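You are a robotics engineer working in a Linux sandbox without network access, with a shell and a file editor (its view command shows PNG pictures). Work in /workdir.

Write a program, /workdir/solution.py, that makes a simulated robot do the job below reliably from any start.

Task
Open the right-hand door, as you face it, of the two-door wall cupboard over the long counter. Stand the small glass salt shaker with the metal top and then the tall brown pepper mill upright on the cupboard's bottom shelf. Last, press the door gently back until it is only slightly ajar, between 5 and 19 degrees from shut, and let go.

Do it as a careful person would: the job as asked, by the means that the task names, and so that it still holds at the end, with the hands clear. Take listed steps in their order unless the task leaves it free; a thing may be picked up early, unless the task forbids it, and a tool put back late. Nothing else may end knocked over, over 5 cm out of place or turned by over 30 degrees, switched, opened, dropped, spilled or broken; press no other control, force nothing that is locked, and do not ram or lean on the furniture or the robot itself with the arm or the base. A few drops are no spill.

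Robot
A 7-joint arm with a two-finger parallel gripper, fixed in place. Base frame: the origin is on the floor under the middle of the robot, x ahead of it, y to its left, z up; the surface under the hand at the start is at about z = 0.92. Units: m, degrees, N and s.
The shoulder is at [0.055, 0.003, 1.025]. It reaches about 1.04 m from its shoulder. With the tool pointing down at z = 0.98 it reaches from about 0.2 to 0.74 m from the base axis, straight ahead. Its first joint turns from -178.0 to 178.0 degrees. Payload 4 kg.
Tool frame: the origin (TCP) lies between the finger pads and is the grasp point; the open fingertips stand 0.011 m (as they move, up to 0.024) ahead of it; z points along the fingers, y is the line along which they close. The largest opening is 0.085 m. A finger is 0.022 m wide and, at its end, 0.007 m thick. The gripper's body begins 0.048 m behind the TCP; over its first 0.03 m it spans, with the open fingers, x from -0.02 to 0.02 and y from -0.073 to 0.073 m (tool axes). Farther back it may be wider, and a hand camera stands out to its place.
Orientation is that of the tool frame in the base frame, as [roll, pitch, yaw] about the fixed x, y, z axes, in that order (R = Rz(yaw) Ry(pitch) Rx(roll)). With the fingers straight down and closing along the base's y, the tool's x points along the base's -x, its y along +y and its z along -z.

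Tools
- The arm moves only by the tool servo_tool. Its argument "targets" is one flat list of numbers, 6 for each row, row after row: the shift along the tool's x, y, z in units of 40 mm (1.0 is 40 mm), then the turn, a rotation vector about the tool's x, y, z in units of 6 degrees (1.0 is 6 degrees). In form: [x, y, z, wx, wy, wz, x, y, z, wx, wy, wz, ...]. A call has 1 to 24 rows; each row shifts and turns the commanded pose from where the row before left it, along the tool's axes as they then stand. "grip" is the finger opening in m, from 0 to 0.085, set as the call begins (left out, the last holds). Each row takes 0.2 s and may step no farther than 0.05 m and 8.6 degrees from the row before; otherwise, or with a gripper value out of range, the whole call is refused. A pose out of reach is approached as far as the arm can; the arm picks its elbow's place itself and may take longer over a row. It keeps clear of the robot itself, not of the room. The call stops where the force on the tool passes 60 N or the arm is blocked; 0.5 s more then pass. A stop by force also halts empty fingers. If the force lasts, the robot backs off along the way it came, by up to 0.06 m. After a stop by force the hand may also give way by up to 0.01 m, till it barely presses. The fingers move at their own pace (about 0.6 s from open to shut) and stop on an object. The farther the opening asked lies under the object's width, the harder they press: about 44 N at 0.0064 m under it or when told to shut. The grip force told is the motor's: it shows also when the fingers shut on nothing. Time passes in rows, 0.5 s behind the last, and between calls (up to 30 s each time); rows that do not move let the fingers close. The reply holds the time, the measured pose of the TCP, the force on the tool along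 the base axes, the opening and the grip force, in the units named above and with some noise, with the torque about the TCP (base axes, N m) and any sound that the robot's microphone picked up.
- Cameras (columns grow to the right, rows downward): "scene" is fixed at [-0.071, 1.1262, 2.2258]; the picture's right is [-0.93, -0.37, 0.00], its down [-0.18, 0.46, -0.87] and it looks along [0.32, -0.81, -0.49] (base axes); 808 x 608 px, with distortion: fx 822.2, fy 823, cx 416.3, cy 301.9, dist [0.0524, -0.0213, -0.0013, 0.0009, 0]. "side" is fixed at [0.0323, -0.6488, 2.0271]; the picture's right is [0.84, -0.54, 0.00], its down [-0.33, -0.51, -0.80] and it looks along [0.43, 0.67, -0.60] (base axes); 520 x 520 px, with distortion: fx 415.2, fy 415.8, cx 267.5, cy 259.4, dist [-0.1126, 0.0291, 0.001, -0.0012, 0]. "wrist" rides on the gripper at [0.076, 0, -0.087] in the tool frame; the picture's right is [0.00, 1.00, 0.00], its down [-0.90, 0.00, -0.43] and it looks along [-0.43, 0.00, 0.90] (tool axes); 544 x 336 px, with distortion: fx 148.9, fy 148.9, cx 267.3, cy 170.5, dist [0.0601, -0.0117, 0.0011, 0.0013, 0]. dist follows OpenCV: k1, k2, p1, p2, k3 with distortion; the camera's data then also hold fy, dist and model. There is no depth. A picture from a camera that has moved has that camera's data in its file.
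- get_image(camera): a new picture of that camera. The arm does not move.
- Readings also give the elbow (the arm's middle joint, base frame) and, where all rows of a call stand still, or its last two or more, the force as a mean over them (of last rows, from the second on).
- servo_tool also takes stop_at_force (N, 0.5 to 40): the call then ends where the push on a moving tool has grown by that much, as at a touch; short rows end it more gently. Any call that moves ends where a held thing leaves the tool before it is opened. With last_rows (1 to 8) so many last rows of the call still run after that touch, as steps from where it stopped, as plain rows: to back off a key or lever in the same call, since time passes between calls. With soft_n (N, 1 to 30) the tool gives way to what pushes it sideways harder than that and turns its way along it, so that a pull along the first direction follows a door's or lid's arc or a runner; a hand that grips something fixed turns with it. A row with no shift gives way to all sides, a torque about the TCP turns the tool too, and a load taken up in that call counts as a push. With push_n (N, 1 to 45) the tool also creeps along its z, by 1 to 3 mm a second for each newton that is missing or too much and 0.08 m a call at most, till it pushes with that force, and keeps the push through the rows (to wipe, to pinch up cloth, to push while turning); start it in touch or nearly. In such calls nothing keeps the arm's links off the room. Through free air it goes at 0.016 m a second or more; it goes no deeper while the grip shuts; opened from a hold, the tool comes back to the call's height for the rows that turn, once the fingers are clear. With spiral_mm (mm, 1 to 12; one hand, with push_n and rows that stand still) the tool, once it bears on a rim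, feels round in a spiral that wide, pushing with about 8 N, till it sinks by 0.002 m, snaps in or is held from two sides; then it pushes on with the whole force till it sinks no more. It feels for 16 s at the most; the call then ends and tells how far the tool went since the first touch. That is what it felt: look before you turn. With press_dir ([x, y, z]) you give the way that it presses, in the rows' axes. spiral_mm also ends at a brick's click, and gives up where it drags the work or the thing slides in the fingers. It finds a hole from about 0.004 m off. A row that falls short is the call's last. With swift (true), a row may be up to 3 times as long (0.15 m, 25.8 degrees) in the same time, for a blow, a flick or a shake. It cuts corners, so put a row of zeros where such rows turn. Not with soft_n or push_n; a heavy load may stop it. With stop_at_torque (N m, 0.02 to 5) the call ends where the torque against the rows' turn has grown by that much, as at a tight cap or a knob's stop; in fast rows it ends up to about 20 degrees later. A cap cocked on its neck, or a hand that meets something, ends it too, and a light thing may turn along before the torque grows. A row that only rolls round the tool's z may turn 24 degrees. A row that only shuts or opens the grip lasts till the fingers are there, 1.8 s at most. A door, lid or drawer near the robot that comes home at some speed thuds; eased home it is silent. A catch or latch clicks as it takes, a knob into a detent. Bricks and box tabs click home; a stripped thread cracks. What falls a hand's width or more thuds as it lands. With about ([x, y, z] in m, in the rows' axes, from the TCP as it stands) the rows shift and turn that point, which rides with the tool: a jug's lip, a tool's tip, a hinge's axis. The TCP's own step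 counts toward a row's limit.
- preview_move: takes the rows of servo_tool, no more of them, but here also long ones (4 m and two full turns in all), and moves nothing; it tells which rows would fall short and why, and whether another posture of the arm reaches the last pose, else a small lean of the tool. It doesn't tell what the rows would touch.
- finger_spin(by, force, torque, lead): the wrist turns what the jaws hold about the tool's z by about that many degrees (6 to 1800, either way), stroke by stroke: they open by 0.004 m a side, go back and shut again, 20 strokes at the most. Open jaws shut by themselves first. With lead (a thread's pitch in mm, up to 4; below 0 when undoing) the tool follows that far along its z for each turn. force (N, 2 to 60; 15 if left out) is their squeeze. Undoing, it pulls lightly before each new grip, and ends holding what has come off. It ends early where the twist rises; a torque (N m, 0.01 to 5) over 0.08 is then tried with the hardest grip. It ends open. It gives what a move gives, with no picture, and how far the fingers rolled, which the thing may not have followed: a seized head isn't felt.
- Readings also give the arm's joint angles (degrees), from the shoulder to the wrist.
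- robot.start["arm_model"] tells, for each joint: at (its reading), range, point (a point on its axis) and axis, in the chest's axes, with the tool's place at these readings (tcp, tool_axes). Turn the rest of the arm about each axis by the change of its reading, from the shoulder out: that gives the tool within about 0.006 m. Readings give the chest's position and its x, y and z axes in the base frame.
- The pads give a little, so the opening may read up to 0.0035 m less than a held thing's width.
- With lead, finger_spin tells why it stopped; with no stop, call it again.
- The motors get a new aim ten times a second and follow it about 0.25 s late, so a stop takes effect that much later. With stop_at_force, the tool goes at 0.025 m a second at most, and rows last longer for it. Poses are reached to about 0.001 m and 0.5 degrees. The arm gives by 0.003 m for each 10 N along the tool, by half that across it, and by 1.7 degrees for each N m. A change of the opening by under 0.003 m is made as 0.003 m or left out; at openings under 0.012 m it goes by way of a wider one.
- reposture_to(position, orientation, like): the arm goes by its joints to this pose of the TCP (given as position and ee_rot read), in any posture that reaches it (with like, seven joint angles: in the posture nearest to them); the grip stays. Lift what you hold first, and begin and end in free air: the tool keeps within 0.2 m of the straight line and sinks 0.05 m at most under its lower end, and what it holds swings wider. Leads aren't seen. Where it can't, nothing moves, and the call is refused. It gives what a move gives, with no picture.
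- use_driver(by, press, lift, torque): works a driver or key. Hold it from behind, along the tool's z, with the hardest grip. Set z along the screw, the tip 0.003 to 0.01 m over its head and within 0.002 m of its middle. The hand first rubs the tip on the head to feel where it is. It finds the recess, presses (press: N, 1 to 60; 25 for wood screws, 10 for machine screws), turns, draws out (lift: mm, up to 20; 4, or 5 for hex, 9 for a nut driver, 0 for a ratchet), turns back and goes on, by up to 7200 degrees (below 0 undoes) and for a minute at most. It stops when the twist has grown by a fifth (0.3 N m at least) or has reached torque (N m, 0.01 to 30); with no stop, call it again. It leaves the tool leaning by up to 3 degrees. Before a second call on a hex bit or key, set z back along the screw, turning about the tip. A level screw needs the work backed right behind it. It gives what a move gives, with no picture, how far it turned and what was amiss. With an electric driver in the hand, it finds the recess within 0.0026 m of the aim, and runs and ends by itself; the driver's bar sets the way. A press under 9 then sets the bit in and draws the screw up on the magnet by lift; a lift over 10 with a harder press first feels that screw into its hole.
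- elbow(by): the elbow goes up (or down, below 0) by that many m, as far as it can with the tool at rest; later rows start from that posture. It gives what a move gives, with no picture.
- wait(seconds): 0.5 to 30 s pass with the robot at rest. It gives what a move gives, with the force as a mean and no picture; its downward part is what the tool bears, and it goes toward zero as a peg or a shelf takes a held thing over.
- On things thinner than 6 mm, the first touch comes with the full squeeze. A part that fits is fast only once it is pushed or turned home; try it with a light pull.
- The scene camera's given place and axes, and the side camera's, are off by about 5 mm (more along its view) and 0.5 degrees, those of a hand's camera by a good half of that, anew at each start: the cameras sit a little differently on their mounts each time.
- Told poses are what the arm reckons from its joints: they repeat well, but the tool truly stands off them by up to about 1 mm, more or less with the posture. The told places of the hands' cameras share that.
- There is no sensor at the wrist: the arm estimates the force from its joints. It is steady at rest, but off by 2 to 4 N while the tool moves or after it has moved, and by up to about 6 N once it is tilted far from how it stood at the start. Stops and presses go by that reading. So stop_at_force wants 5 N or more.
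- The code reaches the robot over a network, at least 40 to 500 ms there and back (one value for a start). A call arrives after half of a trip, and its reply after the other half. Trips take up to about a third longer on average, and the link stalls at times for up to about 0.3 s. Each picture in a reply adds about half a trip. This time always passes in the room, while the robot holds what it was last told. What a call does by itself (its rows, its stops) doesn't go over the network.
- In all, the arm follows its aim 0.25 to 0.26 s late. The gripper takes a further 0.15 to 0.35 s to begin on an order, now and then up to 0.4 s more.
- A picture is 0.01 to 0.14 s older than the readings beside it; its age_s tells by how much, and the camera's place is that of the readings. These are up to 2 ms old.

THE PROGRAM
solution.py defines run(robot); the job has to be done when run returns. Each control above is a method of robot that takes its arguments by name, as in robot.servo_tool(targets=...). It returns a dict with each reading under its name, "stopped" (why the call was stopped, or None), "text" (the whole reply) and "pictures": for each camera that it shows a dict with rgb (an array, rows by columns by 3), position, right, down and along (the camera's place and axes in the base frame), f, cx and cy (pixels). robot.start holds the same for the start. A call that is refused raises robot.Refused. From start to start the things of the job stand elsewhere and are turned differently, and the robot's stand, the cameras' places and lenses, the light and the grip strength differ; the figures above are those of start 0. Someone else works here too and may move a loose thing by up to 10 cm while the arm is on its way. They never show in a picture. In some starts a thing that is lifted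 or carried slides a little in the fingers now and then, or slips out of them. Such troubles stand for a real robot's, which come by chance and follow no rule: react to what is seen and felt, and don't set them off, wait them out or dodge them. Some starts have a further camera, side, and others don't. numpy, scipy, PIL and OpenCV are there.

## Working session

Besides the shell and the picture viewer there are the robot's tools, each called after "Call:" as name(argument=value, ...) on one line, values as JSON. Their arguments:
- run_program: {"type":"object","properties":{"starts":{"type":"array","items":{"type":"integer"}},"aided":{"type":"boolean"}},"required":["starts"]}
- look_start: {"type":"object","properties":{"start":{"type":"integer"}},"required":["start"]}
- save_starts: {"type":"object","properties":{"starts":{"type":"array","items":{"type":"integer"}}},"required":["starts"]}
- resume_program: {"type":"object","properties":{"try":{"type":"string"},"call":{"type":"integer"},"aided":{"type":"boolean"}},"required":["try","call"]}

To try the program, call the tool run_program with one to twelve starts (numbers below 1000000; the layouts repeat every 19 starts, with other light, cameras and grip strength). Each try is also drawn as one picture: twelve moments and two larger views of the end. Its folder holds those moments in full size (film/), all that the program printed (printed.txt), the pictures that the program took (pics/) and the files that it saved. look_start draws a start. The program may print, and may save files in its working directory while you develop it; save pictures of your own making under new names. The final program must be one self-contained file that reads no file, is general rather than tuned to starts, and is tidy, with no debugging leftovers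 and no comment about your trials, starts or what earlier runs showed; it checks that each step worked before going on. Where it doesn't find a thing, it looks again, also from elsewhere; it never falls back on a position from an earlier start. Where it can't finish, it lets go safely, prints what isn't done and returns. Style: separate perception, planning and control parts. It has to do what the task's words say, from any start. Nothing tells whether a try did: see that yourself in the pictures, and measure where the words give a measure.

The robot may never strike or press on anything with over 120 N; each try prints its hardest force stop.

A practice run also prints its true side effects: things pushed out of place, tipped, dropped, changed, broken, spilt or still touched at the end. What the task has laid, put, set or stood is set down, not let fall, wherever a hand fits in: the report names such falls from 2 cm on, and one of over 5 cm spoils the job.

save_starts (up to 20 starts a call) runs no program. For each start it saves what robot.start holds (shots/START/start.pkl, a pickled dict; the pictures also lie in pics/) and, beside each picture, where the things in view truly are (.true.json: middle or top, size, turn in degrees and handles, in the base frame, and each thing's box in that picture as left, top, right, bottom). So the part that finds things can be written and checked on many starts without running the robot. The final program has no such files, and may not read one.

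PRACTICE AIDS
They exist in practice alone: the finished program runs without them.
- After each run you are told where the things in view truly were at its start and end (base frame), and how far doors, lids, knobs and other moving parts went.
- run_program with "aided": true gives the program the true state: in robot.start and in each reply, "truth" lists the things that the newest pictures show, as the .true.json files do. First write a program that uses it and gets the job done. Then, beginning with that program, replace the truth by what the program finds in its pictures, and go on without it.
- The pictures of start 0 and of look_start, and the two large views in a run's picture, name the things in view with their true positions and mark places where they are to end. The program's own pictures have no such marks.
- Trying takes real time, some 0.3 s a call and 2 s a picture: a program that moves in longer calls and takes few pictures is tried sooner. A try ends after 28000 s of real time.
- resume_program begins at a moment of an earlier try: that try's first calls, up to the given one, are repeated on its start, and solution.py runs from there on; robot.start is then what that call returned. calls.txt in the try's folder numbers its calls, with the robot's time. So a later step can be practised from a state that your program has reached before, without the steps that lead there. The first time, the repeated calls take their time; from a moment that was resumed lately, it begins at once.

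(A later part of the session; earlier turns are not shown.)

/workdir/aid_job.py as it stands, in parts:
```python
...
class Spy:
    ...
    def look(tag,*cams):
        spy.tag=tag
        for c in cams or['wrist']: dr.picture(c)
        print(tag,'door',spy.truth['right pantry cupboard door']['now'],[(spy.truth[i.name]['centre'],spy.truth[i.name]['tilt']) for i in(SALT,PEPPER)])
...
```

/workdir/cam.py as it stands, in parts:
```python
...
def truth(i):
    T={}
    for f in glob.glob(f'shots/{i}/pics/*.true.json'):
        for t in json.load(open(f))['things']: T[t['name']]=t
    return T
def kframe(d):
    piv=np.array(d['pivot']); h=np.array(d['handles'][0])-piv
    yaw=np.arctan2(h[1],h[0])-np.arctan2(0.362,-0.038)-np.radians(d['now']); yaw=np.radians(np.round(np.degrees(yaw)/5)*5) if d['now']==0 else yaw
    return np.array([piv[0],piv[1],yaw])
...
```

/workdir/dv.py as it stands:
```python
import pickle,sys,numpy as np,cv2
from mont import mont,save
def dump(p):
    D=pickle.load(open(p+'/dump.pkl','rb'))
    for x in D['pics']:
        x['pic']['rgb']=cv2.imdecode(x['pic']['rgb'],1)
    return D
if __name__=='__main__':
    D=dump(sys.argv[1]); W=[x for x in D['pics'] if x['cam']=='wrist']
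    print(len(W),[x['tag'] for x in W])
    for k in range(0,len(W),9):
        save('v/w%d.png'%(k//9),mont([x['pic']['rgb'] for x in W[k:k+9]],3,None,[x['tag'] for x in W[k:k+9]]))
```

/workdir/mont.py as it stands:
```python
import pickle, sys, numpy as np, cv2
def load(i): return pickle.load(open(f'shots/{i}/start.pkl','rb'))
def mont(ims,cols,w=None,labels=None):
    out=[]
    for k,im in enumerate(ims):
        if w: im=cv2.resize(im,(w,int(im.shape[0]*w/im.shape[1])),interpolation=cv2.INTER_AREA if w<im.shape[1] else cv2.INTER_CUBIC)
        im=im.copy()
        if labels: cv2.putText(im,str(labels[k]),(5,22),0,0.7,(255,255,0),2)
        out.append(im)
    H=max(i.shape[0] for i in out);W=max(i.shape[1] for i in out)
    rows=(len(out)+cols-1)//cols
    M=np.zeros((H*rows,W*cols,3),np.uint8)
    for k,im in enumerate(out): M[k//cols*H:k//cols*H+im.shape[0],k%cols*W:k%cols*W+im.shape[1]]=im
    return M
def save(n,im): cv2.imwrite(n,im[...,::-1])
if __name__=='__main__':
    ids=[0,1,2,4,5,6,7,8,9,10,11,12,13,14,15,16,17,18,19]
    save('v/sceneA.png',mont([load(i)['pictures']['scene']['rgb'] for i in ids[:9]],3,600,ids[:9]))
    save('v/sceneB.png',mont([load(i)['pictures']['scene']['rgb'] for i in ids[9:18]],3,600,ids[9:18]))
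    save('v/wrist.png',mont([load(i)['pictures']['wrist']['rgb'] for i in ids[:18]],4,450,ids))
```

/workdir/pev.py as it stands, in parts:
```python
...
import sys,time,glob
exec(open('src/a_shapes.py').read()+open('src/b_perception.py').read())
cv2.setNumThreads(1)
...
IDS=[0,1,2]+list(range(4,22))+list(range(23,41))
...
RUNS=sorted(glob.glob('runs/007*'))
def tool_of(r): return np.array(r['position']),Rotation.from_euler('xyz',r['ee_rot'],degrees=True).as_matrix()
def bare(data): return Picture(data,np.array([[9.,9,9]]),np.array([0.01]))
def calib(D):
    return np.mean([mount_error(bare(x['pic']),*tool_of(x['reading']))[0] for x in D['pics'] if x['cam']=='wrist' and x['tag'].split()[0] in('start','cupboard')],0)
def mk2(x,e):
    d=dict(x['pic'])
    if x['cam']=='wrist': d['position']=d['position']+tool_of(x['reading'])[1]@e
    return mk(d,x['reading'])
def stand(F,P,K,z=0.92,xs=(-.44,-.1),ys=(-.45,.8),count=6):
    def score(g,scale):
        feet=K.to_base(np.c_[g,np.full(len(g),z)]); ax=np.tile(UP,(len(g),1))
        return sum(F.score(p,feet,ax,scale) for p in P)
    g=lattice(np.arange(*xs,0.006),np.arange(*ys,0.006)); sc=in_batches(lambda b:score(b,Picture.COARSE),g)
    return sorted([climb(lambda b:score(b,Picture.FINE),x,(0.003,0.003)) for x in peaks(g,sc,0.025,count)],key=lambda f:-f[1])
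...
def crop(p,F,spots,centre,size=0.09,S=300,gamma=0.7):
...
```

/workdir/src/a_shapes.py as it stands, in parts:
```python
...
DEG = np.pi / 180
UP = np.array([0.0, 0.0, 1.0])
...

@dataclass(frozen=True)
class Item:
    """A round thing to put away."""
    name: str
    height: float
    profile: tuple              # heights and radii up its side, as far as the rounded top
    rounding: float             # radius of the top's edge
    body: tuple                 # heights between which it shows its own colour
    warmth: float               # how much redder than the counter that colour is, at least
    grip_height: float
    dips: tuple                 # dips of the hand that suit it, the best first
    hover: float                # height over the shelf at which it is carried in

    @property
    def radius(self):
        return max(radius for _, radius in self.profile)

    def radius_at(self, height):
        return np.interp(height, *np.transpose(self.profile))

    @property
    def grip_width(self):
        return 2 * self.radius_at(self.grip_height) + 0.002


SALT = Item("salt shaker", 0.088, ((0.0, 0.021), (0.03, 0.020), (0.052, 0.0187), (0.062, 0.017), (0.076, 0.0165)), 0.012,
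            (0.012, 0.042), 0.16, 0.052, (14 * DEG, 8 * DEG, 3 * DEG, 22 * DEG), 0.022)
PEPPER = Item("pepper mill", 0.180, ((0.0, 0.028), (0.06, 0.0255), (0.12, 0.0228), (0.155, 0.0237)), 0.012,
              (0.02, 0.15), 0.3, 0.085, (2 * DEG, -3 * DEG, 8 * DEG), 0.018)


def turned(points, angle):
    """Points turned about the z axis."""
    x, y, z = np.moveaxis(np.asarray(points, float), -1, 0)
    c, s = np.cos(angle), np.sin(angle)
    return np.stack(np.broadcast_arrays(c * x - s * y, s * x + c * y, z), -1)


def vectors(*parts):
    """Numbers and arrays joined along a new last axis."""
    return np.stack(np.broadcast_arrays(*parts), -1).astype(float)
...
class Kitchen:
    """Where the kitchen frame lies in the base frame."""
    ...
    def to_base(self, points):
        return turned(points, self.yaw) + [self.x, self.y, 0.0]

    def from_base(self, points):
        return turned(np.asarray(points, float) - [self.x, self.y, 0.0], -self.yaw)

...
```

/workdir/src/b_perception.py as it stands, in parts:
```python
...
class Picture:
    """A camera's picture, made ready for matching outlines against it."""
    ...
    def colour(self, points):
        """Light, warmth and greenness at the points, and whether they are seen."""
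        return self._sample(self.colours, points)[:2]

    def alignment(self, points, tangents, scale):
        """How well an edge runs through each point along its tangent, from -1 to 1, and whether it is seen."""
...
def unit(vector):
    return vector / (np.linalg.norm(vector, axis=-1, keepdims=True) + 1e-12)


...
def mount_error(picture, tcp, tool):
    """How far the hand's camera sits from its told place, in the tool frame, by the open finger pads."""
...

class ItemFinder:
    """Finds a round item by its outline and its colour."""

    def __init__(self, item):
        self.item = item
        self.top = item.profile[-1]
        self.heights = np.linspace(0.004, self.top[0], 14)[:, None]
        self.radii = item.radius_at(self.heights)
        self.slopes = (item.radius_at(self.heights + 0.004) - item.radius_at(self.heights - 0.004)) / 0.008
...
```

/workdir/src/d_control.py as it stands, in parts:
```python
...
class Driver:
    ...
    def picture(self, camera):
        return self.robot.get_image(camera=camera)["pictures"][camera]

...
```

View /workdir/v/a.png

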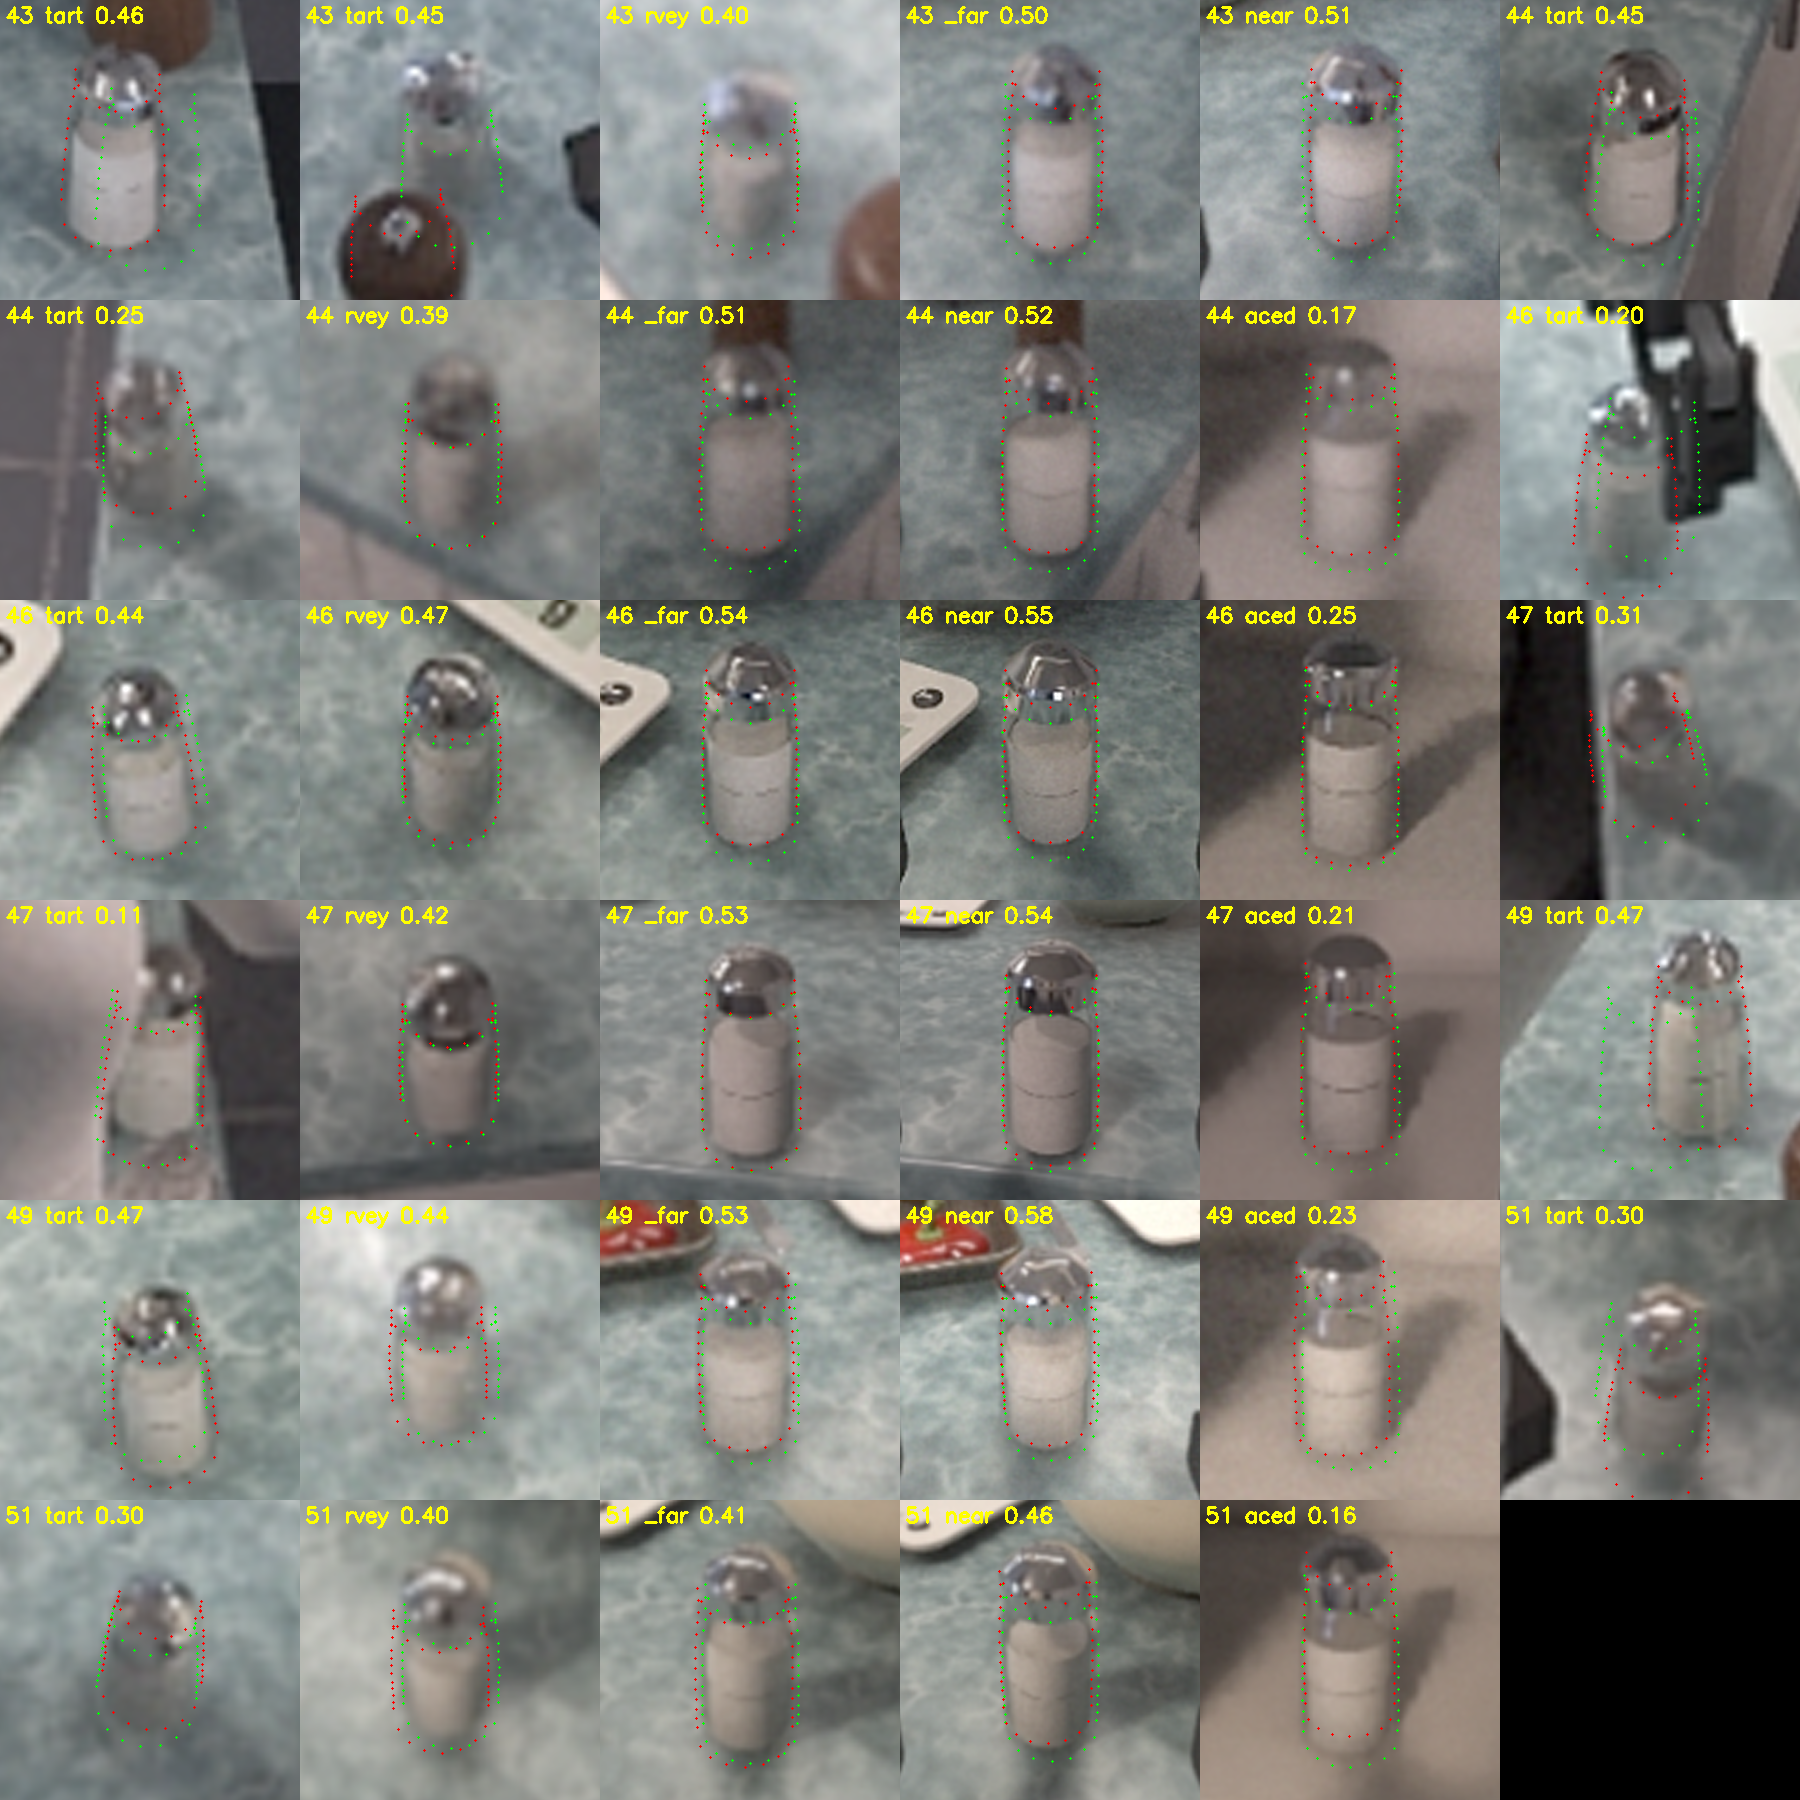

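```bash
cd /workdir && python3 - <<'E'
s=open('src/a_shapes.py').read()
i=s.index('@dataclass(frozen=True)\nclass Item'); j=s.index('def turned')
s=s[:i]+'''@dataclass(frozen=True)
class Item:
    """A round thing to put away."""
    name: str
    height: float
    radius: float
    grip_height: float
    grip_width: float
    dips: tuple                 # dips of the hand that suit it, the best first
    hover: float                # height over the shelf at which it is carried in


SALT = Item("salt shaker", 0.088, 0.021, 0.052, 0.040, (14 * DEG, 8 * DEG, 3 * DEG, 22 * DEG), 0.022)
PEPPER = Item("pepper mill", 0.180, 0.028, 0.085, 0.050, (2 * DEG, -3 * DEG, 8 * DEG), 0.018)


'''+s[j:]
open('src/a_shapes.py','w').write(s)
s=open('src/b_perception.py').read()
i=s.index('class ItemFinder')
s=s[:i]+'''@dataclass(frozen=True)
class Look:
    """How an item shows in pictures."""
    profile: tuple              # heights and radii up its side, as far as the rounded top
    rounding: float             # radius of the top's edge
    ring: float                 # height of a line round it
    body: tuple                 # heights between which it has its own colour


LOOKS = {SALT: Look(((0.005, 0.0182), (0.05, 0.0163), (0.074, 0.0165)), 0.013, 0.066, (0.012, 0.042)),
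         PEPPER: Look(((0.002, 0.028), (0.06, 0.0255), (0.12, 0.0228), (0.155, 0.0237)), 0.012, 0.121, (0.02, 0.15))}


class ItemFinder:
    """Finds a round item by its outline and its colour."""

    def __init__(self, item):
        self.item, self.look = item, LOOKS[item]
        self.heights = np.linspace(self.look.profile[0][0], self.look.profile[-1][0], 14)[:, None]
        self.radii = self._radius(self.heights)
        self.slopes = np.gradient(self.radii[:, 0], self.heights[:, 0])[:, None]

    def _radius(self, height):
        return np.interp(height, *np.transpose(self.look.profile))

    def outline(self, feet, axes, camera):
        """The points, and the tangents there, of each placed item's flanks, foot and top as a camera sees them."""
        feet, axes = feet[:, None], axes[:, None]
        level = ((camera - feet) * axes).sum(-1, keepdims=True)
        towards = camera - feet - level * axes
        distance = np.linalg.norm(towards, axis=-1, keepdims=True) + 1e-6
        towards = towards / distance
        aside = np.cross(axes, towards)
        cosines = np.clip((self.radii + self.slopes * (level - self.heights)) / distance, -0.9, 0.9)
        parts = []
        for side in (1, -1):
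            outward = cosines * towards + side * np.sqrt(1 - cosines ** 2) * aside
            parts.append((feet + self.heights * axes + self.radii * outward, axes + self.slopes * outward))
        angles = np.linspace(-60, 60, 7)[:, None] * DEG
        for height, near in ((self.heights[0], np.sign(level)), (self.look.ring, 1.0)):
            outward = np.cos(angles) * near * towards + np.sin(angles) * aside
            parts.append((feet + height * axes + self._radius(height) * outward, np.cross(axes, outward)))
        middle = feet + self.heights[-1] * axes
        view = unit(middle - camera)
        normals = np.cos(angles) * np.cross(aside, view) + np.sin(angles) * aside
        outward = unit(normals - (normals * axes).sum(-1, keepdims=True) * axes)
        parts.append((middle + (self.radii[-1] - self.look.rounding) * outward + self.look.rounding * normals,
                      np.cross(normals, view)))
        return parts, aside

    def features(self, picture, feet, axes, scale):
        parts, aside = self.outline(feet, axes, picture.position)
        edges = [picture.alignment(*part, scale) for part in parts]
        core = feet[:, None] + np.linspace(*self.look.body, 5)[:, None] * axes[:, None]
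        cols = [picture.colour(core + share * self.item.radius * aside) for share in (-1.6, -0.4, 0.4, 1.6)]
        mean = lambda c: c[0].sum(1) / np.maximum(c[1].sum(1), 1)[:, None]
        return np.hstack([np.stack([e[0].mean(1) for e in edges], 1), np.stack([e[1].mean(1) for e in edges], 1)] + [mean(c) for c in cols] + [np.stack([c[1].mean(1) for c in cols], 1)])

    def score(self, picture, feet, axes, scale):
        parts, aside = self.outline(feet, axes, picture.position)
        one, other, foot, ring, top = (picture.alignment(*part, scale)[0].mean(1) for part in parts)
        core = feet[:, None] + np.linspace(*self.look.body, 5)[:, None] * axes[:, None]
        colours, seen = picture.colour(core + np.array([-1.6, -0.4, 0.4, 1.6])[:, None, None, None] * self.item.radius * aside)
        warmth = colours[..., 1]
        step = (np.clip((warmth[1:3] - warmth[::3]) / (0.16 if self.item is SALT else 0.3), -1, 1) * (seen[1:3] & seen[::3])).mean((0, 2))
        return 0.18 * (one + other + np.minimum(one, other) + foot + top) + 0.1 * ring + 0.25 * step
'''
open('src/b_perception.py','w').write(s)
E
cat > p10.py <<'E'
exec(open('pev.py').read())
import pickle
rows=[]
def collect(p,K,T,name,cam):
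    for it in (SALT,PEPPER):
        if T[it.name]['centre'][2]>1.03 or T[it.name]['tilt']>5: continue
        F=ItemFinder(it); t=K.from_base(T[it.name]['centre'])
        fits=stand(F,[p],K,xs=(-.44,-.08),count=10); r=.008 if cam=='wrist' else .028
        fits=[(f,0) for f in fits if np.linalg.norm(f[0]-t[:2])>0.04]+[(stand(F,[p],K,xs=(t[0]-r,t[0]+r),ys=(t[1]-r,t[1]+r),count=1)[0],1)]
        for f,y in fits:
            foot=K.to_base(np.r_[f[0],.92]); rows.append(dict(name=name,cam=cam,item=it.name,y=y,xy=f[0],err=np.linalg.norm(f[0]-t[:2]),score=f[1],f=F.features(p,foot[None],UP[None],Picture.FINE)[0],c=F.features(p,foot[None],UP[None],Picture.COARSE)[0],im=crop(p,F,[],foot+[0,0,it.height/2],it.height*.7,100,1.0)))
if sys.argv[1]=='0':
  for i in IDS[:30]:
    st=load(i); T=truth(i); K=Kitchen(*kframe(T['right pantry cupboard door']))
    e=mount_error(bare(st['pictures']['wrist']),*tool_of(st))[0]
    for n,d in st['pictures'].items(): collect(mk2(dict(pic=d,cam=n,reading=st),e),K,T,str(i),n)
else:
  for r in RUNS:
    D=dump(r); K=Kitchen(*kframe(D['pics'][0]['truth']['right pantry cupboard door'])); e=calib(D)
    for x in D['pics']:
        if x['cam']=='wrist' and x['tag'].split()[0] in('survey','pick_far','pick_near'): collect(mk2(x,e),K,x['truth'],r[-2:]+x['tag'][:8],'wrist')
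pickle.dump(rows,open('rows%s.pkl'%sys.argv[1],'wb'))
E
(python3 p10.py 0 & python3 p10.py 1; wait); cat > p11.py <<'E'
exec(open('pev.py').read())
import pickle
R=pickle.load(open('rows0.pkl','rb'))+pickle.load(open('rows1.pkl','rb'))
np.set_printoptions(precision=2)
for it in (SALT,PEPPER):
  for cam in('wrist','fixed'):
    for y in (1,0):
        S=[r for r in R if r['item']==it.name and (r['cam']=='wrist')==(cam=='wrist') and r['y']==y and (r['f'][5:10].min()>.9 and r['f'][-4:].min()>.9 if y else r['score']>0.3)]
        f=np.array([r['f'] for r in S]); col=f[:,10:22].reshape(-1,4,3); d=(col[:,1]+col[:,2]-col[:,0]-col[:,3])/2
        print(it.name,cam,y,len(S),'score',np.percentile([r['score'] for r in S],[5,50,95]),'err',np.percentile([r['err']*1000 for r in S],[50,95]))
        for q in (5,50,95): print('    ',q,np.percentile(f[:,:5],q,0),'d light,warm,green',np.percentile(d,q,0),'in',np.percentile((col[:,1]+col[:,2])/2,q,0))
S=sorted([r for r in R if r['item']==SALT.name and not r['y']],key=lambda r:-r['score'])[:288:2]
save('v/a.png',mont([r['im'] for r in S],18,None,['%.2f'%r['score'] for r in S]))
E
python3 p11.py
```

```text
salt shaker wrist 1 45 score [0.38 0.48 0.61] err [2.39 9.55]
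     5 [ 0.17  0.2   0.12 -0.05  0.14] d light,warm,green [-0.51  0.08 -0.06] in [ 4.24 -0.01 -0.04]
     50 [0.33 0.34 0.33 0.17 0.27] d light,warm,green [-0.14  0.14 -0.04] in [4.62 0.08 0.  ]
     95 [0.48 0.4  0.51 0.32 0.38] d light,warm,green [ 0.28  0.18 -0.02] in [5.03 0.14 0.02]
salt shaker wrist 0 244 score [0.31 0.36 0.5 ] err [271.71 555.41]
     5 [-0.05  0.01 -0.08 -0.16 -0.06] d light,warm,green [-0.91  0.1  -0.25] in [ 3.37  0.06 -0.36]
     50 [0.25 0.21 0.08 0.01 0.06] d light,warm,green [-0.43  0.35 -0.07] in [ 3.78  0.43 -0.06]
     95 [0.58 0.52 0.48 0.21 0.29] d light,warm,green [ 0.07  0.55 -0.02] in [ 4.49  0.89 -0.  ]
salt shaker fixed 1 54 score [0.26 0.52 0.63] err [ 9.84 26.24]
     5 [ 0.08  0.17  0.06 -0.08 -0.  ] d light,warm,green [-0.37  0.07 -0.07] in [ 4.25 -0.01 -0.03]
     50 [0.36 0.34 0.44 0.14 0.25] d light,warm,green [ 0.25  0.14 -0.05] in [ 4.78  0.07 -0.01]
     95 [0.42 0.43 0.54 0.29 0.42] d light,warm,green [ 0.55  0.2  -0.01] in [5.09 0.16 0.03]
salt shaker fixed 0 351 score [0.31 0.4  0.54] err [253.89 464.53]
     5 [ 0.01  0.01 -0.07 -0.08 -0.04] d light,warm,green [-1.24  0.08 -0.25] in [ 3.24  0.03 -0.32]
     50 [0.31 0.26 0.03 0.02 0.05] d light,warm,green [-0.52  0.45 -0.08] in [ 3.73  0.41 -0.06]
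     95 [0.56 0.52 0.53 0.19 0.35] d light,warm,green [ 0.26  0.58 -0.02] in [4.97 0.73 0.01]
pepper mill wrist 1 44 score [0.48 0.67 0.72] err [3.65 6.07]
     5 [ 0.42  0.42  0.37 -0.06  0.21] d light,warm,green [-1.55  0.27 -0.11] in [ 3.01  0.29 -0.09]
     50 [0.5  0.48 0.52 0.09 0.38] d light,warm,green [-0.78  0.44 -0.09] in [ 3.58  0.4  -0.07]
     95 [0.57 0.55 0.57 0.19 0.5 ] d light,warm,green [-0.5   0.55 -0.04] in [ 4.09  0.55 -0.03]
pepper mill wrist 0 151 score [0.3  0.35 0.51] err [113.91 580.44]
     5 [ 0.01  0.02 -0.12 -0.18 -0.04] d light,warm,green [-1.08  0.28 -0.39] in [ 3.36  0.31 -0.37]
     50 [ 0.25  0.29 -0.01 -0.02  0.09] d light,warm,green [-0.62  0.45 -0.08] in [ 3.71  0.47 -0.08]
     95 [0.54 0.5  0.31 0.32 0.34] d light,warm,green [-0.16  0.87 -0.03] in [ 4.2   1.02 -0.03]
pepper mill fixed 1 44 score [0.61 0.69 0.73] err [ 9.75 21.75]
     5 [ 0.36  0.43  0.31 -0.12  0.31] d light,warm,green [-1.27  0.29 -0.11] in [ 3.33  0.21 -0.07]
     50 [0.52 0.51 0.56 0.01 0.45] d light,warm,green [-0.64  0.46 -0.09] in [ 3.7   0.38 -0.05]
     95 [0.55 0.56 0.59 0.3  0.54] d light,warm,green [-0.23  0.55 -0.07] in [ 3.96  0.48 -0.01]
pepper mill fixed 0 125 score [0.3  0.36 0.44] err [ 63.67 688.93]
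     5 [ 0.05  0.07 -0.15 -0.13 -0.06] d light,warm,green [-0.98  0.21 -0.27] in [ 3.53  0.08 -0.33]
     50 [ 0.33  0.32  0.   -0.01  0.07] d light,warm,green [-0.49  0.4  -0.07] in [ 3.85  0.34 -0.04]
     95 [0.46 0.44 0.26 0.22 0.44] d light,warm,green [-0.1   0.7  -0.03] in [4.22 0.96 0.02]
```

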